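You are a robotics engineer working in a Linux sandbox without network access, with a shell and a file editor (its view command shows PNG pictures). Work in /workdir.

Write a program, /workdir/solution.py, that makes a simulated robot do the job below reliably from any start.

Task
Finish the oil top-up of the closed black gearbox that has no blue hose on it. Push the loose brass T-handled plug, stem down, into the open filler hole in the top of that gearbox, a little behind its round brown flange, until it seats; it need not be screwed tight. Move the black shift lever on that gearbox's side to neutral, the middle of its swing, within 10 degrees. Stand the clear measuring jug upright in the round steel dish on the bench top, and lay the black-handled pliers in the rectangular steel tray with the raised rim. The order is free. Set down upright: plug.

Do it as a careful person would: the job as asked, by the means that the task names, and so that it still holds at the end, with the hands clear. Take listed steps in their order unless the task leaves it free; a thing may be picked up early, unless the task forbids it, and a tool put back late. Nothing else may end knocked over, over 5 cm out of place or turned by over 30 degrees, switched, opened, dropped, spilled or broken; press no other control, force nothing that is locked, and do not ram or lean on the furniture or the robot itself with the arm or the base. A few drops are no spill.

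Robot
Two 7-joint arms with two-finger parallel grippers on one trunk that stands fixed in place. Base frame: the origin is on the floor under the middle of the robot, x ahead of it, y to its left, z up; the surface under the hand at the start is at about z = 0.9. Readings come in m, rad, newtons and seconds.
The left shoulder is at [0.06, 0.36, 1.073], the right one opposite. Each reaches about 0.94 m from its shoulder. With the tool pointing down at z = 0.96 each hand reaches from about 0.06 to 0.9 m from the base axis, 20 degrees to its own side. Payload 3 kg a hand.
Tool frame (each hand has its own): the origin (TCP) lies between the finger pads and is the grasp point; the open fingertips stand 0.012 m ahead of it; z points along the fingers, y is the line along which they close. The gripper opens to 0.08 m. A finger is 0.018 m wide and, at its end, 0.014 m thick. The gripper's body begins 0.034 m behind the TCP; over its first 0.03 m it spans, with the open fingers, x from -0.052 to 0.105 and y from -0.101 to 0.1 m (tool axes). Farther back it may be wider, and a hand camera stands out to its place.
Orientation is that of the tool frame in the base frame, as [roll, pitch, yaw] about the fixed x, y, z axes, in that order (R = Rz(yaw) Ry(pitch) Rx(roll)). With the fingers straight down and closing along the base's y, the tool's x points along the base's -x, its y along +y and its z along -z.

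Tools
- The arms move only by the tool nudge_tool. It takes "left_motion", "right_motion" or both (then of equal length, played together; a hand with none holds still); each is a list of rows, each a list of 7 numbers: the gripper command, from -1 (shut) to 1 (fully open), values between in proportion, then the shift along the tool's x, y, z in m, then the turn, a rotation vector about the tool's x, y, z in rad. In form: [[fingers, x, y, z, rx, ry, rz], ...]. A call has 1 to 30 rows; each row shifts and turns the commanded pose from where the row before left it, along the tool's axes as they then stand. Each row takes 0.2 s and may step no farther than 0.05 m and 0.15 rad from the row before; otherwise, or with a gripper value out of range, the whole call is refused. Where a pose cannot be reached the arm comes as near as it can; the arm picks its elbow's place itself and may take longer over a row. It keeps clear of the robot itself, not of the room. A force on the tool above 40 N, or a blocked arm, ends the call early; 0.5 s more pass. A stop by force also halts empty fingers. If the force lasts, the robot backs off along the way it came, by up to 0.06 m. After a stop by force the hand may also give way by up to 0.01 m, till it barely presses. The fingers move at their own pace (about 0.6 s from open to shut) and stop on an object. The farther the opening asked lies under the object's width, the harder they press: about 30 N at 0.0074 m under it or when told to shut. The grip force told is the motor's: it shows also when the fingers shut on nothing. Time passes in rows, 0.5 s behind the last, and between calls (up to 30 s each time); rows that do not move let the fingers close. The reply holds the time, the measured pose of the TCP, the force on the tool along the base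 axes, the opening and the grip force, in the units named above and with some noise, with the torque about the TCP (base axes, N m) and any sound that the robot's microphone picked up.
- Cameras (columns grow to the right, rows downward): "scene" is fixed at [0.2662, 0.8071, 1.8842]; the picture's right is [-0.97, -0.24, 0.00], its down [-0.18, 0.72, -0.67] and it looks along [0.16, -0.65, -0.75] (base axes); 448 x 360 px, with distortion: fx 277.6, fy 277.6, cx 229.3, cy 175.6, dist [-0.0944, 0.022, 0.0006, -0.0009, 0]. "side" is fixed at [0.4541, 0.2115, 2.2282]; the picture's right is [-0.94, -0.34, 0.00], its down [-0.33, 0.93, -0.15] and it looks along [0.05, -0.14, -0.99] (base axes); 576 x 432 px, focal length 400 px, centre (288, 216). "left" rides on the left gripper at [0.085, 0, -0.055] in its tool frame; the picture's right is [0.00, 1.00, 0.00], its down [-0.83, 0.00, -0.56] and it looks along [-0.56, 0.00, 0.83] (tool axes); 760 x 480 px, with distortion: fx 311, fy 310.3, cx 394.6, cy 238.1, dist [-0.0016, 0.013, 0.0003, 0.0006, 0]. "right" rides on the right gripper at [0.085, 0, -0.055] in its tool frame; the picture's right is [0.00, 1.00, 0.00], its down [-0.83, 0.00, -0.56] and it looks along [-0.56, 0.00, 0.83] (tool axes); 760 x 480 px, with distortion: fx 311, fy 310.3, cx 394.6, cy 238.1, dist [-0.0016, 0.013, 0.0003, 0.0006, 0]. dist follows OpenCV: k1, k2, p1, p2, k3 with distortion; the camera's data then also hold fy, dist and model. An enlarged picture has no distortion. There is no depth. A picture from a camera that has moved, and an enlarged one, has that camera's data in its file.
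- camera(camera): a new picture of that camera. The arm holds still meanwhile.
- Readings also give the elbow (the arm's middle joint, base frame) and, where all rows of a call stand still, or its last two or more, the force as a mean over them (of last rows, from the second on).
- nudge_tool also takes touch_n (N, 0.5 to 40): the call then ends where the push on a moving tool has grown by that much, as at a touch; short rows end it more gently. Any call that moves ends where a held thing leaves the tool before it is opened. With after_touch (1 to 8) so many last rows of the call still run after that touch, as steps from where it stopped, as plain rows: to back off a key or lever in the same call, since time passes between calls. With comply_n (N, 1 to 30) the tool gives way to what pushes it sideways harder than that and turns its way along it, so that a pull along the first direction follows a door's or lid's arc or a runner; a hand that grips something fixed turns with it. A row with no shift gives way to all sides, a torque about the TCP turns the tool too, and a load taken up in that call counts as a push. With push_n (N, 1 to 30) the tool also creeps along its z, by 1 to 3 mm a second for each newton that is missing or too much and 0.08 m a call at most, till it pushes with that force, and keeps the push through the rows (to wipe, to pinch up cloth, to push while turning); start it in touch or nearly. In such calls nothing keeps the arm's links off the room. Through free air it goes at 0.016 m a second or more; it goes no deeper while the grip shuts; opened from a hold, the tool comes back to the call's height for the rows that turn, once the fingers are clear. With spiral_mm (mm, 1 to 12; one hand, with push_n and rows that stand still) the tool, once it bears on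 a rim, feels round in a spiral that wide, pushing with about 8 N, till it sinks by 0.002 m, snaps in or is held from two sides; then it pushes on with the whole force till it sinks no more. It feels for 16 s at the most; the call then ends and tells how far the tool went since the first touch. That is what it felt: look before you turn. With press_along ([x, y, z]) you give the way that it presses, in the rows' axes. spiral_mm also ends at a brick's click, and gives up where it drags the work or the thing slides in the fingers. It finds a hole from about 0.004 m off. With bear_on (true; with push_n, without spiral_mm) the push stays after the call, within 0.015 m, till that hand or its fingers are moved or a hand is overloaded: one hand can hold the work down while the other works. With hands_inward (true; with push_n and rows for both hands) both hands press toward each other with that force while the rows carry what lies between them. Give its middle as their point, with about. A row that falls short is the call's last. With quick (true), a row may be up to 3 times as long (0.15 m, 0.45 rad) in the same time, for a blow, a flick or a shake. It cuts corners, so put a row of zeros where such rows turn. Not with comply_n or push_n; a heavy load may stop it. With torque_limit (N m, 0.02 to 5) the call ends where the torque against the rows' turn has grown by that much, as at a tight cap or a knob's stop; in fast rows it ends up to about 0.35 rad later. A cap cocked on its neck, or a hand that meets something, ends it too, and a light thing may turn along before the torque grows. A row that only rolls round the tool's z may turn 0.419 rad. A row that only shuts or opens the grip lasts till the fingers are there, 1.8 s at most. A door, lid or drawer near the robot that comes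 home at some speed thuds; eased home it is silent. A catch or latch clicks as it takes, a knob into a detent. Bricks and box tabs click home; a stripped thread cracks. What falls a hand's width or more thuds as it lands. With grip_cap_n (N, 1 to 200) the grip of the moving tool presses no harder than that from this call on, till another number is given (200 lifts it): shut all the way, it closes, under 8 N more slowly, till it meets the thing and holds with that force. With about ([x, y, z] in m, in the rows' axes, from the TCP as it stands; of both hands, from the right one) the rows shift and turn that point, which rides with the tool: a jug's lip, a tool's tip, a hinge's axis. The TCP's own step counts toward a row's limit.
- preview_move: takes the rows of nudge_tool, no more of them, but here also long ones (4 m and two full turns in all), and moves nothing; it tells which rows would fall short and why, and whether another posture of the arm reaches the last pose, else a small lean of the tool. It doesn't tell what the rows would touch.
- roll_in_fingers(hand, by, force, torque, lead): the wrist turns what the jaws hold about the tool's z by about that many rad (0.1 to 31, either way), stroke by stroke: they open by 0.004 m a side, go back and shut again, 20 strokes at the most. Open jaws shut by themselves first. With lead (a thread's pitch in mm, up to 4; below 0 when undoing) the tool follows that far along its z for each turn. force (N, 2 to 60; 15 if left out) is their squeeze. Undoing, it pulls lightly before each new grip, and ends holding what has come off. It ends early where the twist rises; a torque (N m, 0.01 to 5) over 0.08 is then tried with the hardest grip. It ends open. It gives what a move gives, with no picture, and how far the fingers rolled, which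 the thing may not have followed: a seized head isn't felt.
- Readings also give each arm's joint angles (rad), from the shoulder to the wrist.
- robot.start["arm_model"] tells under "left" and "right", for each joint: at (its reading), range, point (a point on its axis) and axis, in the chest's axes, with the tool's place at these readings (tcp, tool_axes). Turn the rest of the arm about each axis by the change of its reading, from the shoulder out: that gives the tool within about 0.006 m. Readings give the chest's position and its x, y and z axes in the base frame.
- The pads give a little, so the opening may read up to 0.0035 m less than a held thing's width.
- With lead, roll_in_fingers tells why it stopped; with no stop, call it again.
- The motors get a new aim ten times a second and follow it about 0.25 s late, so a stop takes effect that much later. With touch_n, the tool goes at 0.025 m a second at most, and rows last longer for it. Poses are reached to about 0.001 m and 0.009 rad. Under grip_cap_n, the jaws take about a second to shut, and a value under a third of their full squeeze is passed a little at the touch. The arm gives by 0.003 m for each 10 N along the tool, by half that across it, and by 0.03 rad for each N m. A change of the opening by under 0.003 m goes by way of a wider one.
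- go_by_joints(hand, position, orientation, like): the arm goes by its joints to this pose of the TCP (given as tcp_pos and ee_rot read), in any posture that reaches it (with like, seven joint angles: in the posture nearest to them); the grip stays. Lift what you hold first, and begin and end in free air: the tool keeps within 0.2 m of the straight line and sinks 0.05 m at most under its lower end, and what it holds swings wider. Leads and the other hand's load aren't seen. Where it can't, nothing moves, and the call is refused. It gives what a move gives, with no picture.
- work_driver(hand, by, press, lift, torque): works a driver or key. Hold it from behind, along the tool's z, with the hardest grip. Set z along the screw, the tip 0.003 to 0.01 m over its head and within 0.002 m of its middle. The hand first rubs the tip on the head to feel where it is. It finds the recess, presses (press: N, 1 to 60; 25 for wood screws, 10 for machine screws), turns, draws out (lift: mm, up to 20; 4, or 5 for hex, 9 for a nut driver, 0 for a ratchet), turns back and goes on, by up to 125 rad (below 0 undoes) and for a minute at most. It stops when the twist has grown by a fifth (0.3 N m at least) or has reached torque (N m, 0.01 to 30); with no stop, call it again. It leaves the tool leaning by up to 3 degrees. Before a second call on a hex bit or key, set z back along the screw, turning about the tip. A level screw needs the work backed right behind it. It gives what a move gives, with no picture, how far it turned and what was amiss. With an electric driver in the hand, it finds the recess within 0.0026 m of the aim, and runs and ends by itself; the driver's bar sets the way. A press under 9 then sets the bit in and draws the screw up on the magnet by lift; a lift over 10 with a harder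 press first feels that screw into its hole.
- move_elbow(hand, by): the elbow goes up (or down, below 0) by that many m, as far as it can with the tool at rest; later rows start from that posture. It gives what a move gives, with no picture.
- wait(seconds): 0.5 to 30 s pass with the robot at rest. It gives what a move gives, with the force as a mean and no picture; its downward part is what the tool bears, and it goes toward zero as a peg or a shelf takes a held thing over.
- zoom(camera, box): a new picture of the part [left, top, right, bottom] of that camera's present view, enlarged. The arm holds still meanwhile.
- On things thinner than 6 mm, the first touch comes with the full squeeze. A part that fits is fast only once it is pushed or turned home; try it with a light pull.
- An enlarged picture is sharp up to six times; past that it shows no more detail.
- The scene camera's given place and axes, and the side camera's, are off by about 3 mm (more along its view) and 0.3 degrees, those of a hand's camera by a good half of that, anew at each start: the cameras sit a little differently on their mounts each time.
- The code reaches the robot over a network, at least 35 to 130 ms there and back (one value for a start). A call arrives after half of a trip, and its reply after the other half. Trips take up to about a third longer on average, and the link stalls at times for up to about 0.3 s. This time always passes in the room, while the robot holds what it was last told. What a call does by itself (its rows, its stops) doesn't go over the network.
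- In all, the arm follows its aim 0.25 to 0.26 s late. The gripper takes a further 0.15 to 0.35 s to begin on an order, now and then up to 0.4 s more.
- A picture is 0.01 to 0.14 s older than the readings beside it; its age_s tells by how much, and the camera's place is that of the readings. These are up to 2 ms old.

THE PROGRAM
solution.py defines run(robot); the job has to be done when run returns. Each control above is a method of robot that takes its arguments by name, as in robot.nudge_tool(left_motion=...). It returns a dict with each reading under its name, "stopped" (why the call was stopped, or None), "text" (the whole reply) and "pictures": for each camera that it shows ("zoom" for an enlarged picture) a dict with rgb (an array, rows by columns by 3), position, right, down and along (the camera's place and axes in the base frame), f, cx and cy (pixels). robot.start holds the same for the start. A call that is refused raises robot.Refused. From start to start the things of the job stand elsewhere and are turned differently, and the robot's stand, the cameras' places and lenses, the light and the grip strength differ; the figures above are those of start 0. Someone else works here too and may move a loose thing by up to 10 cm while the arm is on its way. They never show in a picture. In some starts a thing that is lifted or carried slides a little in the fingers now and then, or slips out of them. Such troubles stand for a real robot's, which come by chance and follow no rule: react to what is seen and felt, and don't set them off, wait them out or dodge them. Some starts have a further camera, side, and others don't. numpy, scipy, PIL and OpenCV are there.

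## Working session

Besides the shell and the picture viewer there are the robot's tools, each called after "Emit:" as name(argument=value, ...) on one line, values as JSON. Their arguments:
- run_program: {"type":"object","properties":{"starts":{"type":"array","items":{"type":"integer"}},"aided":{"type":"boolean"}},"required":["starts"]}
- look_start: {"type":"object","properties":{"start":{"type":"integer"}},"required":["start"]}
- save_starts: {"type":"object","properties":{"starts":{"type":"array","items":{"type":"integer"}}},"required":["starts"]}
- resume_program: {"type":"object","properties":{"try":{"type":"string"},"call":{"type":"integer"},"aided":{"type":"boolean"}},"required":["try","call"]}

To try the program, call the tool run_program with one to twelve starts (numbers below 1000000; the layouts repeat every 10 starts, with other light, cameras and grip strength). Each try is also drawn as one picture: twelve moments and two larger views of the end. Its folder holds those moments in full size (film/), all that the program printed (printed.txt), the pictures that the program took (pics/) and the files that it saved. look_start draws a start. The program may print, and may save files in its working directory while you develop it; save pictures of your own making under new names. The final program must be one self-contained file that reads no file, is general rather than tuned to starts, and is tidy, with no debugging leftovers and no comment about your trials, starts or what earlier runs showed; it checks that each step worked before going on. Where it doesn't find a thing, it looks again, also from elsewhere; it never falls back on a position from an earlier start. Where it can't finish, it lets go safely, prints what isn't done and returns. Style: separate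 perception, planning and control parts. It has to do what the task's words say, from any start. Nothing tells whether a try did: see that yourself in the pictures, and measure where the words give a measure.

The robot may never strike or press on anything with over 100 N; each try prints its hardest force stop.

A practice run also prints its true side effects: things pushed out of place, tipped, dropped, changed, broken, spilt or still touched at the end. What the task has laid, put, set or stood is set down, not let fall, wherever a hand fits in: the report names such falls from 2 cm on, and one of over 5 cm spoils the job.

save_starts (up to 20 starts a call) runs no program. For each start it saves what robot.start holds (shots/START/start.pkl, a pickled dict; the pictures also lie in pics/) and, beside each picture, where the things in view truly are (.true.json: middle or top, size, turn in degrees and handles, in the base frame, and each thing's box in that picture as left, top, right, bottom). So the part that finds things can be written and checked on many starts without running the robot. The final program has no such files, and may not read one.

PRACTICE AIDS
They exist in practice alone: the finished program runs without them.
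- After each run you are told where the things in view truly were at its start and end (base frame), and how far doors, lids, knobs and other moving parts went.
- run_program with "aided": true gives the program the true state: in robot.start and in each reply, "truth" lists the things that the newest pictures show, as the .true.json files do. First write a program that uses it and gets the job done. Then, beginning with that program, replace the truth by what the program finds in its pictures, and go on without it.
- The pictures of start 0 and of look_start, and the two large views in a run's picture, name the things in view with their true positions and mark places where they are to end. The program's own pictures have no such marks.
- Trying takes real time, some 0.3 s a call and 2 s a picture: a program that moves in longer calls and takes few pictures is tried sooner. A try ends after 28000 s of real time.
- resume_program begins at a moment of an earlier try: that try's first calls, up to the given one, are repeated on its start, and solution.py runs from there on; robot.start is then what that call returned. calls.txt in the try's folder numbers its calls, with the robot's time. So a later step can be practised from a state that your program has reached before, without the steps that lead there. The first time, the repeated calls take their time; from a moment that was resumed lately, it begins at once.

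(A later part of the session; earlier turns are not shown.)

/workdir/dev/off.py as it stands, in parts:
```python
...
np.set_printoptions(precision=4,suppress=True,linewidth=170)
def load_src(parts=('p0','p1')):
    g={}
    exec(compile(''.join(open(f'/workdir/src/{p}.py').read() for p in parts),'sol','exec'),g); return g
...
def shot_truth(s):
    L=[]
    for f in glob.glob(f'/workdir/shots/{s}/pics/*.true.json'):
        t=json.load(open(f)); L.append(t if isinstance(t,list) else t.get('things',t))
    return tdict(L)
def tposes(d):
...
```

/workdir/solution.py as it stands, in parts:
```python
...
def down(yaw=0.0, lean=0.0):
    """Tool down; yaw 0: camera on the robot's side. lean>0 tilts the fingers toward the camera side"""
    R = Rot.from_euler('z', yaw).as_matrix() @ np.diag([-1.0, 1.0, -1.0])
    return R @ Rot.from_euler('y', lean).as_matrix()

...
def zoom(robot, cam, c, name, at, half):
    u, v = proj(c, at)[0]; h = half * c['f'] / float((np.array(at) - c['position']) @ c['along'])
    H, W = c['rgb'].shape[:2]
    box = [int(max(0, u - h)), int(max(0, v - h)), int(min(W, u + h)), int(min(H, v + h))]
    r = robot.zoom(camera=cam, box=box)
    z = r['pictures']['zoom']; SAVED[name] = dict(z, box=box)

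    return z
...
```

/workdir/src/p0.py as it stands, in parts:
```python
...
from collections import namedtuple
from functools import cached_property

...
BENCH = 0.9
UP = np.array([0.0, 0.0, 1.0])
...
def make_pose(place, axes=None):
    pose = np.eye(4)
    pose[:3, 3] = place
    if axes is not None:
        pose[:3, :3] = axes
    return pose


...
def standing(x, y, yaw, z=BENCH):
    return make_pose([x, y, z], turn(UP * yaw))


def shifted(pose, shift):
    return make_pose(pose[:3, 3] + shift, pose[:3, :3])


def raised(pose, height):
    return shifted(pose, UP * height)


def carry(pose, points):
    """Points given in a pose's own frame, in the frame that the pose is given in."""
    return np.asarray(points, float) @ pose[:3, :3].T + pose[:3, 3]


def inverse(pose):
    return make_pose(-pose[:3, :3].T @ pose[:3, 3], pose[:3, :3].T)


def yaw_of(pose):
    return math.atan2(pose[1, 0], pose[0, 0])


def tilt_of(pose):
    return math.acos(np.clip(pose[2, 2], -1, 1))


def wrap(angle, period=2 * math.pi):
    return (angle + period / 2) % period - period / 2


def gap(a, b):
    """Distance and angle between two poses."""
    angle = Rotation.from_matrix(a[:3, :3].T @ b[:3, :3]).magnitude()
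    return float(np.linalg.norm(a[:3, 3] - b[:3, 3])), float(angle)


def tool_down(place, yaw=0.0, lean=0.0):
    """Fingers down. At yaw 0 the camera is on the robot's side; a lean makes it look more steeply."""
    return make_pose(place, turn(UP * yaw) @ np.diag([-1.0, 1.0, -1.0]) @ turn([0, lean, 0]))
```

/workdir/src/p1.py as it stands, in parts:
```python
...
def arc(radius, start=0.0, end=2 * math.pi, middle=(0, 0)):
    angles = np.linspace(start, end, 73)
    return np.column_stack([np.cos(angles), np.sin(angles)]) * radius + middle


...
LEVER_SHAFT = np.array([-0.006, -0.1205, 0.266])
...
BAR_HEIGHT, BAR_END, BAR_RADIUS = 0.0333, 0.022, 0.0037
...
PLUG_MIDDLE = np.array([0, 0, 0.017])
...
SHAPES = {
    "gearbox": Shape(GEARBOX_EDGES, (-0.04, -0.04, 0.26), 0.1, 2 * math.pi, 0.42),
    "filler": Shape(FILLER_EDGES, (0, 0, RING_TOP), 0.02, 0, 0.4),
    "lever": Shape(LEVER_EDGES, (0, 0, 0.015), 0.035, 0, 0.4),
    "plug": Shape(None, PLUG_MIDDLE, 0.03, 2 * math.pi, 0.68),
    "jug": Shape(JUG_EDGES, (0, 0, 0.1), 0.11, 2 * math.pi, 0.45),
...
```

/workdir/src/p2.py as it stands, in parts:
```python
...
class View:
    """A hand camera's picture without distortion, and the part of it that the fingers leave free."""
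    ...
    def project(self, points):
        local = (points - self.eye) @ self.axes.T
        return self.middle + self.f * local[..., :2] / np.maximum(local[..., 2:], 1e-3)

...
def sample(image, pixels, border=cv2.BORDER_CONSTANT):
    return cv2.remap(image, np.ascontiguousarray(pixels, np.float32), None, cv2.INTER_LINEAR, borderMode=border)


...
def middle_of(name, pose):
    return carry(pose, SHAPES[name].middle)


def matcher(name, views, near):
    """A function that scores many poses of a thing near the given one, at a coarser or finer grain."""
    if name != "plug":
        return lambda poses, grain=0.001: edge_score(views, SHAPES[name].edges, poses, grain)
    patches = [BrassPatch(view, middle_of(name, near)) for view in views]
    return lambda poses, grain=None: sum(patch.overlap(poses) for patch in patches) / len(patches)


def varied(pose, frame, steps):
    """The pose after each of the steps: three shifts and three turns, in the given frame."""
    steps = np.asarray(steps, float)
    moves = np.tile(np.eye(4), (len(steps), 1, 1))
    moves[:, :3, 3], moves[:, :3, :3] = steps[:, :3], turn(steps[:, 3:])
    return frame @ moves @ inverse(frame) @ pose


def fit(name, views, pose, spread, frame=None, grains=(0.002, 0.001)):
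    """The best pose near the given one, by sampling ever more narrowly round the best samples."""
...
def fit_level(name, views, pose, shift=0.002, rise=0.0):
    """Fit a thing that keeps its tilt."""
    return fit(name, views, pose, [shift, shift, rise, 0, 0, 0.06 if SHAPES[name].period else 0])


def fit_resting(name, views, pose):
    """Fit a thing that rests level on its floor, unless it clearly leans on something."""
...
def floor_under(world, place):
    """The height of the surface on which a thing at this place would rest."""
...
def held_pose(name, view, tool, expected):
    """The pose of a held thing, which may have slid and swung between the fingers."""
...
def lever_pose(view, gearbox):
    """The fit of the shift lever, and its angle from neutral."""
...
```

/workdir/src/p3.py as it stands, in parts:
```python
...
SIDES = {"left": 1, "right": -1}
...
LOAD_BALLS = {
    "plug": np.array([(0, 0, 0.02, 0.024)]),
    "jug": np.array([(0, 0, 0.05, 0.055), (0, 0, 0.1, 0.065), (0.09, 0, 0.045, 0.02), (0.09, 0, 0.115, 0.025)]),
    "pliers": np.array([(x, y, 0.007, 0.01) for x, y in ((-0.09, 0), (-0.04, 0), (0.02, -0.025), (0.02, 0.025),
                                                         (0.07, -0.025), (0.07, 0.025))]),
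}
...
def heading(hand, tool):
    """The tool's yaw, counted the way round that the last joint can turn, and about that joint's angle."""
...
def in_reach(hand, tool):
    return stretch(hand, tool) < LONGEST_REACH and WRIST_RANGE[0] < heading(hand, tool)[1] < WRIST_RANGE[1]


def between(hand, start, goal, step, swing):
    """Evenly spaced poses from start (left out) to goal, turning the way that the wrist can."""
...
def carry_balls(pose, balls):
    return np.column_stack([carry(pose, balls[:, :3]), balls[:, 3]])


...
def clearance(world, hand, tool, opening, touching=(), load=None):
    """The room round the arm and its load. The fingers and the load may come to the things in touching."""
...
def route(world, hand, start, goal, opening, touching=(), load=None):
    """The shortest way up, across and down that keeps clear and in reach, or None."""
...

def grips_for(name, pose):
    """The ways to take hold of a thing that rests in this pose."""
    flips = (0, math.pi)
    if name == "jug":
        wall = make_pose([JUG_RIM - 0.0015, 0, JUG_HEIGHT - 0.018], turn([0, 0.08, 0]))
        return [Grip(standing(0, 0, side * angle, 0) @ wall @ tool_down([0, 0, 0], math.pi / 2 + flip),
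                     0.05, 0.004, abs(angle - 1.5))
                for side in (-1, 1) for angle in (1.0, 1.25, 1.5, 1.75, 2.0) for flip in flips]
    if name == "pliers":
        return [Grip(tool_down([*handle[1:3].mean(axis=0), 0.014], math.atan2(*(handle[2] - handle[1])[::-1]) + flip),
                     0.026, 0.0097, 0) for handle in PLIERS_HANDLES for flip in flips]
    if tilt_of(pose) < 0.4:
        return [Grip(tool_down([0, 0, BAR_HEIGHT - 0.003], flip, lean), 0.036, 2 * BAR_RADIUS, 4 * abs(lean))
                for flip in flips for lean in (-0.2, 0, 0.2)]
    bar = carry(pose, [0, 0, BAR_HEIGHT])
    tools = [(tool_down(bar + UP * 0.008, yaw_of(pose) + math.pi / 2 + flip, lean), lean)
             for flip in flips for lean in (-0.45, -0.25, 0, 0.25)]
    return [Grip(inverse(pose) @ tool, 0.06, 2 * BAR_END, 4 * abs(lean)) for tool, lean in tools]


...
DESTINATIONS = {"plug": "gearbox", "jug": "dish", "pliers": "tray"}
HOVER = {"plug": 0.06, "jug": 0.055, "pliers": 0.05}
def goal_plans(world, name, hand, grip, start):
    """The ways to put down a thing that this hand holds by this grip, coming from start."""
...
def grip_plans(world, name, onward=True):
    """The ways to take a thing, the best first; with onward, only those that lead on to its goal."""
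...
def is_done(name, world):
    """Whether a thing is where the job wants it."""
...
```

```bash
cd /workdir; cat > src/p4.py <<'EOF'

# ---------------------------------------------------------------- control

# Places of the left hand (mirrored for the right) and its lean, from which the bench is searched.
# The first is also where a hand waits.
LOOKOUTS = [((0.31, 0.27, 1.37), 0.1), ((0.47, 0.2, 1.37), 0.0), ((0.25, 0.14, 1.3), 0.15), ((0.42, 0.46, 1.33), 0.1)]
BENCH_MIDDLE, BENCH_REACH = np.array([0.47, 0.0]), (0.36, 0.7)
HIGH_STOP = 0.11
LOW_STOP = {"plug": 0.035, "jug": 0.045, "pliers": 0.035}
ATTEMPTS = 5


class Setback(Exception):
    """Something did not go as planned; the step has to begin again."""


class Arm:
    """One arm with its gripper and camera."""

    def __init__(self, robot, hand):
        self.robot, self.hand = robot, hand
        self.read(robot.start)
        self.aim, self.asked_opening = self.pose, 0.08
        self.lens = robot.start["pictures"][hand]
        axes = np.column_stack([self.lens[axis] for axis in ("right", "down", "along")])
        self.mount = inverse(self.pose) @ make_pose(self.lens["position"], axes)

    def read(self, reply):
        axes = Rotation.from_euler("xyz", reply[self.hand + "_ee_rot"]).as_matrix()
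        self.pose = make_pose(reply[self.hand + "_tcp_pos"], axes)
        self.opening = float(reply[self.hand + "_gripper_width"])

    def rows(self, poses):
        fingers = float(np.clip(self.asked_opening / 0.04 - 1, -1, 1))
        steps = (inverse(a) @ b for a, b in zip(poses, poses[1:]))
        return [[fingers, *step[:3, 3].tolist(), *Rotation.from_matrix(step[:3, :3]).as_rotvec().tolist()]
                for step in steps]

    def send(self, rows, **options):
        reply = self.robot.nudge_tool(**{self.hand + "_motion": rows}, **options)
        self.read(reply)
        if reply["stopped"]:
            self.aim = self.pose
        return reply["stopped"]

    def move(self, goal, step=0.04, swing=0.12, **options):
        """Go straight to a pose. With touch_n, tell whether the hand touched something on the way."""
        rows = self.rows([self.aim] + between(self.hand, self.aim, goal, step, swing))
        for first in range(0, len(rows), 30):
            stopped = self.send(rows[first:first + 30], **options)
            if stopped and "touch_n" in options:
                return True
            if stopped:
                raise Setback(stopped)
        distance, angle = gap(self.pose, goal)
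        self.aim = goal if distance < 0.006 and angle < 0.04 else self.pose
        if distance > 0.03 or angle > 0.2:
            raise Setback(f"the {self.hand} arm fell short")
        return False

    def trim(self, goal, within=0.001):
        """Take out what is left between the measured pose and the goal."""
        for _ in range(4):
            distance, angle = gap(self.pose, goal)
            if distance < within and angle < 0.01:
                break
            self.aim = self.pose
            self.move(goal, 0.01)
        if gap(self.pose, goal)[0] > 0.004:
            raise Setback(f"the {self.hand} arm fell short")
        self.aim = goal

    def stay(self, rows=1, **options):
        return self.send(self.rows([self.aim] * (rows + 1)), **options)

    def set_fingers(self, opening, squeeze=200):
        self.asked_opening = opening
        self.stay(grip_cap_n=squeeze)

    def can_follow(self, goals):
        """Whether the arm can go through these poses, by the robot's own preview."""
        poses = [self.aim]
        for goal in goals:
            poses += between(self.hand, poses[-1], goal, 0.5, 1.0)
        reply = self.robot.preview_move(**{self.hand + "_motion": self.rows(poses)})
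        return "short" not in reply["text"]

    def pixel_of(self, place):
        """Where the camera has a place in its picture, and how far ahead of it that is."""
        x, y, depth = carry(inverse(self.pose @ self.mount), place)
        depth = max(depth, 0.03)
        return np.array([self.lens["cx"], self.lens["cy"]]) + self.lens["f"] * np.array([x, y]) / depth, depth

    def look(self, place=None, radius=None):
        """A new view: the whole picture, or enlarged to that radius round a place."""
        if place is not None:
            pixel, depth = self.pixel_of(place)
            size = np.array(self.lens["rgb"].shape[1::-1])
            half = size / size[1] * max(radius * self.lens["f"] / depth, size[1] / 12)
            if half[1] < 0.45 * size[1]:
                pixel = np.clip(pixel, half, size - half)
                box = [int(side) for side in (*(pixel - half), *(pixel + half))]
                return View(self.robot.zoom(camera=self.hand, box=box)["pictures"]["zoom"], self.pose, self.opening)
        return View(self.robot.camera(camera=self.hand)["pictures"][self.hand], self.pose, self.opening)

    def look_at(self, name, pose, extra=0.015):
        return self.look(middle_of(name, pose), SHAPES[name].radius + extra)


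# A thing in a hand: the arm, the thing's name, the grip, and the tool's pose when it closed.
Load = namedtuple("Load", "arm name grip origin")


class Job:
    """The steps of the job, and what is known of the things on the bench."""

    def __init__(self, robot):
        self.arms = {hand: Arm(robot, hand) for hand in SIDES}
        self.world = {}
        self.load = None
        self.held = None

    # ---- moving about

    def travel(self, arm, goal, touching=()):
        """Go round what is in the way, slowly when carrying something."""
        world, balls = self.world, None
        if self.load and self.load.arm is arm:
            world = {name: pose for name, pose in world.items() if name != self.load.name}
            balls = carry_balls(self.held, LOAD_BALLS[self.load.name])
        way = route(world, arm.hand, arm.aim, goal, max(arm.opening, arm.asked_opening), touching, balls)
        if way is None:
            raise Setback(f"no free way for the {arm.hand} hand")
        for pose in way:
            arm.move(pose, *((0.04, 0.13) if balls is None else (0.022, 0.1)))

    def go_to_lookout(self, arm, number=0):
        place, lean = LOOKOUTS[number]
        goal = tool_down(np.multiply(place, [1, SIDES[arm.hand], 1]), 0, lean)
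        if max(gap(arm.aim, goal)) > 0.02:
            self.travel(arm, goal)

    def work_with(self, hand):
        """The arm of this hand, once the other is out of its way."""
        for arm in self.arms.values():
            if arm.hand != hand:
                self.go_to_lookout(arm)
        return self.arms[hand]

    # ---- looking

    def search(self, names):
        """Look over the bench, from one lookout after another, till the named things are found."""
        views = []
        for number in range(len(LOOKOUTS)):
            missing = [name for name in names if name not in self.world]
            if not missing:
                return
            for arm in self.arms.values():
                self.go_to_lookout(arm, number)
                if arm.opening < 0.07:
                    arm.set_fingers(0.08)
            views = [arm.look() for arm in self.arms.values()] + views[:2]
            for name in missing:
                for guess in sightings(name, views, self.world, BENCH_MIDDLE, BENCH_REACH)[:4]:
                    if guess.score > 0.5 * SHAPES[name].least_score and self.confirm(name, guess.pose, views[:2]):
                        break

    def confirm(self, name, guess, views):
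        """Enlarge a likely place with the camera that has it best in view, and note the thing if it is there."""
        def in_view(view):
            spots = middle_of(name, guess) + np.insert(arc(SHAPES[name].radius)[::6], 2, 0, axis=1)
            return sample(view.free, view.project(spots)[None]).mean() - 0.3 * np.linalg.norm(spots[0] - view.eye)

        arm, _ = max(zip(self.arms.values(), views), key=lambda pair: in_view(pair[1]))
        return self.follow(name, arm.look_at(name, guess, 0.02), guess, 0.015)

    def follow(self, name, view, guess, reach=0.12):
        """Note a thing's pose from one view, at the guess or near it. False if it is not seen there."""
        fits = sightings(name, [view], self.world, guess[:2, 3], (reach + 0.02 * (name == "plug"),) * 2)
        fits = sorted(fits + [fit_level(name, [view], guess)], key=lambda found: -found.score)
        found = fit_resting(name, [view], fits[0].pose)
        if found.score < SHAPES[name].least_score:
            return False
        self.world[name] = found.pose
        return True

    def need(self, *names):
        self.search(names)
        for name in names:
            if name not in self.world:
                raise Setback(f"the {name} was not found")

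    # ---- taking and putting down

    def choose(self, name, onward):
        """The best plan for a thing that the arm's joints allow."""
        for plan in grip_plans(self.world, name, onward)[:8]:
            tools = [pose @ plan.grip.tool for pose in (self.world[name], plan.goal) if pose is not None]
            stops = [raised(tool, height) for tool in tools for height in (HOVER[name], 0, HOVER[name])]
            if self.work_with(plan.hand).can_follow(stops):
                return plan
        raise Setback(f"the {name} cannot be reached")

    def come_down(self, arm, name, grip):
        """Lower the open fingers round a thing, looking at each stop. False if it has moved."""
        touching = [name, "tray", "dish"] + (["gearbox"] if self.world[name][2, 3] > BENCH + 0.2 else [])
        planned = self.world[name]
        arm.asked_opening = grip.opening
        high = high_stop(self.world, arm.hand, planned @ grip.tool, grip.opening, touching)
        self.travel(arm, high)
        views = [arm.look_at(name, planned, 0.1)]
        if not self.follow(name, views[0], planned):
            raise Setback(f"the {name} is no longer there")
        if has_moved(name, planned, self.world[name], 0.02):
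            return False
        for height in (LOW_STOP[name], 0):
            tool = raised(self.world[name] @ grip.tool, height)
            if height:
                arm.move(tool, 0.02)
                arm.trim(tool, 0.0015)
            else:
                arm.move(tool, 0.005, touch_n=3)
            views.append(arm.look_at(name, self.world[name]))
            now = fit_level(name, views[-1:], self.world[name])
            if now.score < 0.75 * SHAPES[name].least_score or has_moved(name, self.world[name], now.pose, 0.006):
                arm.move(raised(arm.aim, HOVER[name] - height), 0.02)
                return False
            self.world[name] = fit_level(name, views, now.pose, 0.001, 0.002).pose
        if arm.pose[2, 3] > tool[2, 3] + 0.005:
            raise Setback(f"the hand met something above the {name}")
        return True

    def reach_for(self, name, onward=True):
        """Bring open fingers round a thing, planning anew whenever it has been moved."""
        for _ in range(8):
            plan = self.choose(name, onward)
            arm = self.work_with(plan.hand)
            lying = tilt_of(self.world[name]) > 0.4
            if self.come_down(arm, name, plan.grip):
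                return arm, plan.grip
            if lying != (tilt_of(self.world[name]) > 0.4):
                break
        raise Setback(f"the {name} does not stay where it is seen")

    def close_on(self, arm, name, grip, squeeze=200):
        arm.set_fingers(0, squeeze)
        if arm.opening > grip.width + 0.003:
            arm.stay(5)
        if not 0.45 * grip.width < arm.opening < grip.width + 0.005:
            raise Setback(f"the fingers did not close on the {name}")
        self.load = Load(arm, name, grip, arm.pose)
        self.held = inverse(arm.pose) @ self.world[name]

    def check_hold(self):
        if self.load.arm.opening < 0.45 * self.load.grip.width:
            raise Setback(f"the {self.load.name} slipped out of the fingers")

    def check_held_pose(self, view):
        self.check_hold()
        tool = self.load.arm.pose
        self.held = inverse(tool) @ held_pose(self.load.name, view, tool, tool @ self.held)

    def goal_tool(self):
        """The tool's pose at which the held thing is at its goal."""
        arm, name, grip, _ = self.load
        plans = goal_plans(self.world, name, arm.hand, grip._replace(tool=inverse(self.held)), arm.aim)
        if not plans:
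            raise Setback(f"the {DESTINATIONS[name]} cannot be reached with the {name} held this way")
        return plans[0].goal @ inverse(self.held)

    def release(self):
        """Open the fingers and draw them up, clear of the thing."""
        arm, name, grip, _ = self.load
        self.world[name] = arm.pose @ self.held
        arm.set_fingers(grip.opening)
        self.load = None
        arm.move(raised(arm.aim, LOW_STOP[name]), 0.012)

    def let_go(self):
        """After a setback: put a held thing back where it was taken, and free the hands."""
        if self.load and self.load.arm.opening > 0.45 * self.load.grip.width:
            arm, name, _, origin = self.load
            with suppress(Setback):
                self.travel(arm, raised(origin, HOVER[name]), list(DESTINATIONS.values()))
            arm.move(raised(arm.aim, min(BENCH - arm.aim[2, 3], 0)), 0.005, touch_n=3)
            self.release()
        self.load = None
        for arm in self.arms.values():
            if arm.aim[2, 3] < LOOKOUTS[0][0][2] - 0.1:
                arm.set_fingers(max(arm.asked_opening, 0.03))
                arm.move(raised(arm.aim, 0.045), 0.005, touch_n=8)

    def check_result(self, arm, name):
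        """Look at a thing that was just put down."""
        views = [arm.look_at(name, self.world[name])]
        arm.move(high_stop(self.world, arm.hand, raised(arm.aim, -LOW_STOP[name]), arm.opening, [name]))
        views.append(arm.look_at(name, self.world[name], 0.03))
        if not self.follow(name, views[-1], self.world[name], 0.03):
            raise Setback(f"the {name} is not seen where it was put")
        if name == "plug":
            self.world[name] = fit_level(name, views, self.world[name], 0.001, 0.002).pose
        elif not self.follow(DESTINATIONS[name], views[-1], self.world[DESTINATIONS[name]], 0.03):
            print(f"the {DESTINATIONS[name]} is hard to see under the {name}")
        if not is_done(name, self.world):
            raise Setback(f"the {name} does not rest where it should")

    # ---- the steps

    def shift_lever(self):
        """Close the fingers on the lever from both sides, which swings it upright into neutral."""
        self.need("gearbox")
        arm = self.work_with("right")
        arm.asked_opening = 0.07
        for attempt in range(ATTEMPTS):
            gearbox = self.world["gearbox"]
            self.travel(arm, gearbox @ tool_down(LEVER_SHAFT + [0, -0.05, 0.1], math.pi / 2))
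            lever, angle = lever_pose(arm.look(carry(gearbox, LEVER_SHAFT + UP * 0.015), 0.045), gearbox)
            if lever.score < SHAPES["lever"].least_score:
                raise Setback("the shift lever is not seen")
            if abs(angle) < math.radians(5):
                return
            shaft = make_pose(lever.pose[:3, 3], gearbox[:3, :3])
            tool = shaft @ tool_down([0, -0.002, 0.029], math.pi / 2)
            arm.move(raised(tool, 0.035), 0.02)
            arm.trim(raised(tool, 0.03))
            if not arm.move(tool, 0.005, touch_n=5):
                for opening in (0.04, 0.025, 0.0):
                    arm.set_fingers(opening, 15)
                arm.set_fingers(0.07)
            arm.move(raised(arm.aim, 0.05), 0.02)
        raise Setback("the shift lever does not go to neutral")

    def move_into(self, name):
        """Stand the jug in the dish, or lay the pliers in the tray."""
        vessel = DESTINATIONS[name]
        self.need(vessel, name)
        arm, grip = self.reach_for(name)
        self.close_on(arm, name, grip)
        arm.move(raised(arm.aim, HOVER[name]), 0.012)
        self.check_held_pose(arm.look_at(name, arm.pose @ self.held))
        for _ in range(ATTEMPTS):
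            tool = self.goal_tool()
            self.travel(arm, raised(tool, HOVER[name]))
            view = arm.look()
            self.check_held_pose(view)
            if not self.follow(vessel, view, self.world[vessel]):
                del self.world[vessel]
                raise Setback(f"the {vessel} is no longer there")
            tool, planned = self.goal_tool(), tool
            if gap(tool, planned)[0] > 0.015:
                continue
            arm.trim(raised(tool, HOVER[name]), 0.003)
            touched = arm.move(raised(tool, -0.01), 0.005, touch_n=3)
            self.check_hold()
            if touched and arm.pose[2, 3] < tool[2, 3] + 0.012:
                self.release()
                return self.check_result(arm, name)
            arm.move(raised(tool, HOVER[name]), 0.012)
        raise Setback(f"the {name} does not come to rest in the {vessel}")

    def stand_plug_up(self):
        """Lift a lying plug lightly by the ends of its bar, so that it swings stem down, and stand it there."""
        arm, grip = self.reach_for("plug", onward=False)
        self.close_on(arm, "plug", grip, squeeze=4)
        arm.move(raised(arm.aim, 0.036), 0.004)
        arm.stay(4, grip_cap_n=1)
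        self.check_hold()
        lying = arm.pose @ self.held
        hanging = hanging_pose(arm.look_at("plug", lying, 0.02), lying)
        arm.move(raised(arm.aim, -0.03), 0.003, touch_n=1.5)
        foot = -BAR_HEIGHT * hanging[:3, 2]
        arm.move(shifted(arm.aim, [foot[0], foot[1], -0.001]), 0.002)
        self.release()
        place = carry(arm.pose, grip.tool[:3, :3].T @ ([0, 0, BAR_HEIGHT] - grip.tool[:3, 3]))
        guess = standing(*place[:2], yaw_of(lying), floor_under(self.world, place))
        arm.move(raised(arm.aim, 0.04))
        if not self.follow("plug", arm.look_at("plug", guess, 0.05), guess, 0.05):
            raise Setback("the plug is not seen where it was stood up")

    def find_filler(self, arm):
        """Measure the filler hole from two heights, by the camera that also sees the held plug."""
        views = []
        for height in (HOVER["plug"], 0.024):
            self.travel(arm, raised(self.goal_tool(), height), ["gearbox"] if views else [])
            views.append(arm.look_at("filler", self.world["gearbox"]))
            self.check_hold()
            found = filler_pose(views, self.world["gearbox"])
            if found.score < SHAPES["filler"].least_score:
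                del self.world["gearbox"]
                raise Setback("the open filler hole is not seen")
            self.world["gearbox"] = found.pose

    def seat_plug(self):
        self.need("gearbox", "plug")
        for _ in range(3):
            if tilt_of(self.world["plug"]) > 0.4:
                self.stand_plug_up()
        if tilt_of(self.world["plug"]) > 0.4:
            raise Setback("the plug does not stay upright")
        arm, grip = self.reach_for("plug")
        self.close_on(arm, "plug", grip)
        gripped = fit("plug", [arm.look_at("plug", self.world["plug"], 0.005)], self.world["plug"],
                      [0.0007, 0.001, 0, 0.03, 0, 0.04], arm.pose)
        self.held = inverse(arm.pose) @ gripped.pose
        arm.move(raised(arm.aim, HOVER["plug"]), 0.012)
        for attempt in range(ATTEMPTS):
            self.find_filler(arm)
            self.check_held_pose(arm.look_at("plug", arm.pose @ self.held, 0.005))
            tool = self.goal_tool()
            arm.move(raised(tool, 0.012), 0.005)
            arm.trim(raised(tool, 0.009), 0.0003)
            arm.move(raised(tool, -0.008), 0.003, touch_n=5)
            self.check_hold()
            if attempt and arm.pose[2, 3] > tool[2, 3] + 0.0025:
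                arm.stay(push_n=10, spiral_mm=4)
                arm.aim = arm.pose
                self.check_hold()
            if arm.pose[2, 3] < tool[2, 3] + 0.0025:
                arm.stay(4, push_n=15)
                arm.aim = arm.pose
                self.release()
                return self.check_result(arm, "plug")
            arm.move(raised(arm.aim, 0.02), 0.01)
        raise Setback("the plug does not go into the filler hole")

    def has_stayed(self, name):
        """Whether a thing that was put in its place is still there, seen from the lookout."""
        placed = self.world.pop(name)
        views = [arm.look() for arm in self.arms.values()]
        stayed = self.confirm(name, placed, views) and not has_moved(name, placed, self.world[name], 0.015)
        self.world[name] = placed
        return stayed

    def attempt(self, step, thing):
        """Carry out a step, beginning again after each setback. Tell whether it is done."""
        for _ in range(ATTEMPTS):
            try:
                step()
                return True
            except (Setback, self.arms["left"].robot.Refused) as setback:
                print(f"{thing}: {setback}")
                with suppress(Setback):
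                    self.let_go()
                self.world.pop(thing, None)
        return False


def run(robot):
    job = Job(robot)
    steps = {
        "gearbox": (job.shift_lever, "the shift lever is not in neutral"),
        "jug": (lambda: job.move_into("jug"), "the jug does not stand in the dish"),
        "pliers": (lambda: job.move_into("pliers"), "the pliers do not lie in the tray"),
        "plug": (job.seat_plug, "the plug is not seated in the filler hole"),
    }
    with suppress(Setback):
        job.search(["gearbox", "dish", "tray", "jug", "pliers", "plug"])
    undone = [thing for thing, (step, _) in steps.items() if not job.attempt(step, thing)]
    for arm in job.arms.values():
        with suppress(Setback):
            job.go_to_lookout(arm)
    for thing in undone:
        print("Not done:", steps[thing][1])
EOF
cat >> src/p2.py <<'EOF'

def hanging_pose(view, lying):
    """The pose of the plug once it has swung down about its bar."""
    bar = lying @ make_pose([0, 0, BAR_HEIGHT])
    poses = varied(lying, bar, [(0, 0, 0, angle, 0, 0) for angle in np.arange(-2.6, 2.6, 0.05)])
    return poses[np.argmax(matcher("plug", [view], bar @ make_pose(-PLUG_MIDDLE))(poses))]


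def filler_pose(views, gearbox):
    """The gearbox's pose as set by its filler ring. Two views also give the ring's height."""
    if len(views) == 1:
        shifts = np.arange(-0.012, 0.0121, 0.001)
        poses = varied(gearbox, np.eye(4), [(x, y, 0, 0, 0, 0) for x in shifts for y in shifts])
        gearbox = poses[np.argmax(matcher("filler", views, gearbox)(poses, 0.0007))]
    spread = [0.001, 0.001, 0.0015 * (len(views) - 1), 0, 0, 0]
    return fit("filler", views, gearbox, spread, grains=(0.0008, 0.0005, 0.0004))


def has_moved(name, before, after, limit):
    """Whether some part of a thing is farther than the limit from where it was."""
    shape = SHAPES[name]
    period = math.pi if name == "plug" and tilt_of(before) < 0.4 else shape.period
    swing = abs(wrap(yaw_of(after) - yaw_of(before), period)) if period else 0
    shift = np.linalg.norm(middle_of(name, after) - middle_of(name, before))
    return max(shift, (swing + abs(tilt_of(after) - tilt_of(before))) * shape.radius / 2) > limit

EOF
python - <<'EOF'
s=open('/workdir/src/p3.py').read()
s=s.replace('''def grips_for(''','''def high_stop(world, hand, tool, opening, touching):
    """The highest pose straight above the tool's from which to look, as far as reach and room allow."""
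    for height in (0.11, 0.09, 0.07):
        above = raised(tool, height)
        if in_reach(hand, above) and clearance(world, hand, above, opening, touching) > 0.005:
            return above
    return raised(tool, 0.055)


def grips_for(''')
open('/workdir/src/p3.py','w').write(s)
s=open('/workdir/src/p4.py').read()
s=s.replace("HIGH_STOP = 0.11\n","")
open('/workdir/src/p4.py','w').write(s)
EOF
sed -i 's/^from functools import cached_property/from contextlib import suppress\nfrom functools import cached_property/' src/p0.py
cat > dev/dbg.py <<'EOF'

# ======== debug tail
import time as _time, pickle as _pickle, traceback as _tb
np.set_printoptions(precision=4, suppress=True, linewidth=200)
_T = {}; _S = {'t': 0, 'n': 0}; _V = []
def _log(*a):
    with open('log.txt', 'a') as f: print(f"[{_S['n']:3d} {_S['t']:5.1f}]", *a, file=f)
def _tposes(d):
    o = {}
    if 'bolted shift lever' in d: p = d['bolted shift lever']['pivot']; o['gearbox'] = o['filler'] = standing(p[0] + .006, p[1] + .1005, 0)
    if 'measuring jug' in d: t = d['measuring jug']; a = np.radians(t['yaw']); o['jug'] = standing(t['centre'][0] - .0145 * np.cos(a), t['centre'][1] - .0145 * np.sin(a), a, t['foot_top_z'][0])
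    if 'top' in d.get('parts dish', {}): o['dish'] = standing(*d['parts dish']['top'][:2], 0)
    if 'top' in d.get('drying tray', {}): t = d['drying tray']; o['tray'] = standing(*t['top'][:2], np.radians(t['yaw']))
    if 'circlip pliers' in d: t = d['circlip pliers']; o['pliers'] = standing(*t['centre'][:2], np.radians(t['yaw']), t['foot_top_z'][0] + .002) @ inverse(standing(.572, .369, -np.pi / 2)) @ standing(0.5585, 0.378, np.radians(83.6))
    if 'oil filler plug' in d: t = d['oil filler plug']; o['plug'] = standing(*t['centre'][:2], np.radians(t['yaw']), t['foot_top_z'][0])
    return o
def _ps(name, P):
    s = f"{name} ({P[0,3]:.4f},{P[1,3]:.4f},{P[2,3]:.4f}) y{np.degrees(yaw_of(P)):.0f} t{np.degrees(tilt_of(P)):.0f}"
    T = _tposes(_T).get(name)
    if T is not None: s += f" err{np.round(1e3*(P[:3,3]-T[:3,3]),1)} {np.degrees(wrap(yaw_of(P)-yaw_of(T), np.pi if name in('tray','plug') else 2*np.pi)):.0f}"
    return s
class _Robot:
    def __init__(s, r):
        s._r = r; s.Refused = r.Refused; s.start = dict(r.start)
        if 'left_tcp_pos' not in s.start or 'left' not in s.start.get('pictures', {}) or 'right' not in s.start['pictures']:
            s.start = dict(r.wait(seconds=0.5)); s.start['pictures'] = {h: r.camera(camera=h)['pictures'][h] for h in SIDES}
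        s._note(s.start)
    def _note(s, r):
        for x in r.get('truth') or []: _T.setdefault(x['name'], {}).update(x)
        _S['t'] = r.get('t', _S['t'])
    def __getattr__(s, k):
        f = getattr(s._r, k)
        def g(**a):
            r = f(**a); _S['n'] += 1; s._note(r)
            if k == 'nudge_tool':
                h = 'left' if 'left_motion' in a else 'right'; o = {x: y for x, y in a.items() if 'motion' not in x}
                hs = [l for l in r['text'].split('\n') if 'heard' in l or 'short' in l or 'felt' in l or 'spiral' in l]
                _log('   mv', h[0], len(a[h + '_motion']), o or '', np.array(r[h + '_tcp_pos']), 'w', r[h + '_gripper_width'], 'j7', r[h + '_joint angles'][6], ('STOP ' + (r['stopped'][:110] if 'as was asked' not in r['stopped'] else 'touch')) if r['stopped'] else '', str(hs)[:250] if hs else '')
            if k == 'preview_move': _log('preview', {x: y for x, y in r.items() if x not in ('truth', 'pictures', 'text') and 'left_' not in x and 'right' not in x}, r['text'][:400].replace('\n', ' | '))
            return r
        return g
def _wrapf(name, after):
    f = globals()[name]
    def g(*a, **k):
        t = _time.process_time(); r = f(*a, **k); after(r, _time.process_time() - t, *a, **k); return r
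    globals()[name] = g
_look = Arm.look
def _lk(s, *a):
    v = _look(s, *a); v.n = _S['n']
    ok, j = cv2.imencode('.png', v.rgb)
    with open('views.pkl', 'ab') as f: _pickle.dump(dict(n=v.n, hand=s.hand, png=j, f=v.f, cx=v.middle[0], cy=v.middle[1], position=v.eye, right=v.axes[0], down=v.axes[1], along=v.axes[2], tool=s.pose, opening=s.opening, free=np.packbits(v.free > .5), truth=_pickle.loads(_pickle.dumps(_T)), world=dict(_S['job'].world), held=_S['job'].held), f)
    return v
Arm.look = _lk
_ji = Job.__init__
def _init(s, r): _S['job'] = s; _ji(s, r)
Job.__init__ = _init
_S['deep'] = 0
_sg = sightings
def sightings(name, views, *a):
    _S['deep'] += 1; t = _time.process_time(); r = _sg(name, views, *a); _S['deep'] -= 1
    _log('sight', len(views), [round(x.score, 2) for x in r[:5]], _ps(name, r[0].pose) if r else name, f'{_time.process_time()-t:.1f}s'); return r
_wrapf('fit', lambda r, t, name, views, *a, **k: _S['deep'] or _log('  fit', [v.n for v in views], f'{r.score:.2f}', _ps(name, r.pose)))
_wrapf('lever_pose', lambda r, t, *a: _log('lever', f'{r[0].score:.2f}', round(np.degrees(r[1]), 1), 'true', _T.get('bolted shift lever', {}).get('now')))
_wrapf('held_pose', lambda r, t, name, v, tool, e: _log('held', 'SLID' if r is not e else 'same', _ps(name, r), np.round(1e3 * (inverse(tool) @ r)[:3, 3], 1)))
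_wrapf('hanging_pose', lambda r, t, *a: _log('hanging', _ps('plug', r)))
_wrapf('grip_plans', lambda r, t, w, name, *a: _log('plans', name, len(r), [(p.hand[0], round(p.cost, 2), round(np.degrees(heading(p.hand, w[name] @ p.grip.tool)[0]))) for p in r[:4]], f'{t:.1f}s'))
_print = print
def print(*a, **k):
    if 'file' not in k: _log('PRINT', *a)
    _print(*a, **k)
_run = run
def run(robot):
    try: _run(_Robot(robot))
    except Exception: _log(_tb.format_exc()); _print(_tb.format_exc()[-600:])
EOF
cat > build.sh <<'EOF'
#!/bin/bash
cd /workdir; cat src/p0.py src/p1.py src/p2.py src/p3.py src/p4.py > solution.py
if [ "$1" != final ]; then cat dev/dbg.py "$@" >> solution.py; fi
python -c "import solution" && (python -m pyflakes solution.py 2>/dev/null; true)
EOF
chmod +x build.sh; ./build.sh; sed -i "s/def load_src(parts=('p0','p1'))/def load_src(parts=('p0','p1','p2','p3','p4'))/" dev/off.py
cd dev; cat > t7.py <<'EOF'
from off import *
for s in range(10):
    W=tposes(shot_truth(s)); o=[]
    for n in ('jug','pliers','plug'):
        t=time.time(); P=grip_plans(W,n); p=P[0]; a=W[n]@p.grip.tool; b=p.goal@p.grip.tool
        oth={k:v for k,v in W.items() if k!=n}
        w=route(oth,p.hand,raised(a,HOVER[n]),raised(b,HOVER[n]),0.01,(),carry_balls(inverse(p.grip.tool),LOAD_BALLS[n]))
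        o.append(f"{n} {len(P)} {p.hand[0]} c{p.cost:.1f} {np.degrees(heading(p.hand,a)[0]):.0f}>{np.degrees(heading(p.hand,b)[0]):.0f} g{np.degrees(yaw_of(p.goal)):.0f} clr{clearance(W,p.hand,a,p.grip.opening,[n,'tray','dish'])*1e3:.0f} w{w and len(w)} {time.time()-t:.1f}s")
    print(s,' | '.join(o))
EOF
python t7.py
```

```text
0 jug 13 r c2.3 55>49 g-135 clr106 w2 0.4s | pliers 4 l c1.7 -83>-73 g94 clr43 w2 0.0s | plug 5 l c3.9 -90>-90 g-90 clr27 w2 0.1s
1 jug 11 r c2.2 94>49 g-135 clr139 w2 0.4s | pliers 3 l c2.3 -83>-152 g15 clr43 w2 0.0s | plug 6 l c3.7 -90>-90 g-90 clr27 w2 0.1s
2 jug 20 r c3.4 176>49 g-135 clr154 w2 0.7s | pliers 4 l c1.7 -83>6 g173 clr43 w2 0.0s | plug 3 l c3.6 -90>-90 g-90 clr27 w2 0.1s
3 jug 13 r c2.1 67>131 g135 clr153 w2 0.4s | pliers 4 l c2.4 -83>-70 g97 clr43 w2 0.0s | plug 3 r c3.9 90>90 g-90 clr26 w2 0.1s
4 jug 40 r c2.8 181>49 g-135 clr154 w2 0.8s | pliers 4 l c2.2 -115>-15 g-176 clr43 w2 0.1s | plug 6 l c3.3 -90>-90 g-90 clr27 w2 0.1s
5 jug 25 r c3.0 94>131 g135 clr114 w2 0.5s | pliers 4 l c1.5 -83>-71 g96 clr43 w2 0.0s | plug 3 l c3.6 -90>-90 g-90 clr26 w2 0.1s
6 jug 12 r c1.9 93>49 g-135 clr145 w2 0.5s | pliers 4 l c1.3 -83>-78 g89 clr43 w2 0.1s | plug 6 l c3.3 -90>-90 g-90 clr26 w2 0.1s
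7 jug 7 r c2.8 107>49 g-135 clr18 w3 0.3s | pliers 3 l c1.9 -83>-51 g116 clr43 w2 0.0s | plug 1 r c7.6 90>120 g-60 clr1 w2 0.0s
8 jug 40 r c2.3 -15>-19 g165 clr154 w2 0.8s | pliers 4 l c1.4 -83>5 g172 clr43 w2 0.0s | plug 5 l c2.9 -90>-90 g-90 clr26 w2 0.1s
9 jug 27 r c2.5 133>131 g135 clr105 w2 0.6s | pliers 4 l c2.1 -83>-139 g28 clr43 w2 0.0s | plug 3 l c3.6 -90>-90 g-90 clr27 w2 0.1s
```

Emit:
run_program(starts=[13], aided=true)

```text
start 13: the program ran to its end; ended at 279 s after 219 calls; force stops 0; side effects: none; picture: runs/012_start13/film.png
truly, at the start (base frame, m): oil filler plug middle [0.44, 0.0, 0.918], turned -90.0 degrees; bolted gearbox middle [0.686, -0.12, 1.065], turned 90.0 degrees; bolted shift lever middle [0.615, -0.217, 1.171], turned to 31.9 degrees (shut -32.0, open 32.0); measuring jug middle [0.372, -0.318, 0.972], turned 71.0 degrees; parts dish top [0.623, -0.459, 0.914], turned -153.0 degrees; circlip pliers middle [0.571, 0.219, 0.905], turned -90.0 degrees; drying tray top [0.42, 0.194, 0.901], turned -83.0 degrees; bolted output coupling middle [0.52, -0.14, 1.112], turned to 0.0 degrees (shut 0.0, open 360.0)
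truly, at the end (base frame, m): oil filler plug middle [0.617, -0.104, 1.208], turned -90.0 degrees; bolted gearbox middle [0.686, -0.12, 1.065], turned 90.0 degrees; bolted shift lever middle [0.611, -0.217, 1.172], turned to 0.0 degrees (shut -32.0, open 32.0); measuring jug middle [0.61, -0.448, 0.986], turned 131.0 degrees; parts dish top [0.623, -0.459, 0.914], turned -153.0 degrees; circlip pliers middle [0.571, 0.219, 0.905], turned -90.0 degrees; drying tray top [0.42, 0.194, 0.901], turned -83.0 degrees; bolted output coupling middle [0.52, -0.14, 1.112], turned to 0.0 degrees (shut 0.0, open 360.0); bolt shank middle [0.7, -0.27, 1.148], slid to 0.0 (shut 0.0, open 0.063); inner mounting bolt middle [0.7, -0.307, 1.148], turned to 0.0 degrees (shut 0.0, open 14283.0)
truly, parts that move: bolted shift lever turns from -32 (shut) to 32 (open) degrees: 31.9 at the start, 0 to 31.9 on the way, 0 at the end; bolted output coupling turns from 0 (shut) to 360 (open) degrees: 0 at the start, 0 to 0 on the way, 0 at the end; bolt shank slides from 0 (shut) to 63 (open) mm: 0 at the start, 0 to 0 on the way, 0 at the end; inner mounting bolt turns from 0 (shut) to 14283 (open) degrees: 0 at the start, 0 to 0 on the way, 0 at the end; bolted input shaft turns from 0 (shut) to 360 (open) degrees: 0 at the start, 0 to 0 on the way, 0 at the end; bolt shank slides from 0 (shut) to 42 (open) mm: 0 at the start, 0 to 0 on the way, 0 at the end; outer mounting bolt turns from 0 (shut) to 9474 (open) degrees: 0 at the start, 0 to 0 on the way, 0 at the end; spanners drawer slides from 0 (shut) to 400 (open) mm: 0 at the start, 0 to 0 on the way, 0 at the end
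pliers: the pliers is no longer there
pliers: the pliers is no longer there
pliers: the pliers is no longer there
pliers: the pliers is no longer there
pliers: the pliers is no longer there
plug: the plug does not rest where it should
plug: the fingers did not close on the plug
plug: the fingers did not close on the plug
plug: the fingers did not close on the plug
plug: the fingers did not close on the plug
Not done: the pliers do not lie in the tray
Not done: the plug is not seated in the filler hole
```

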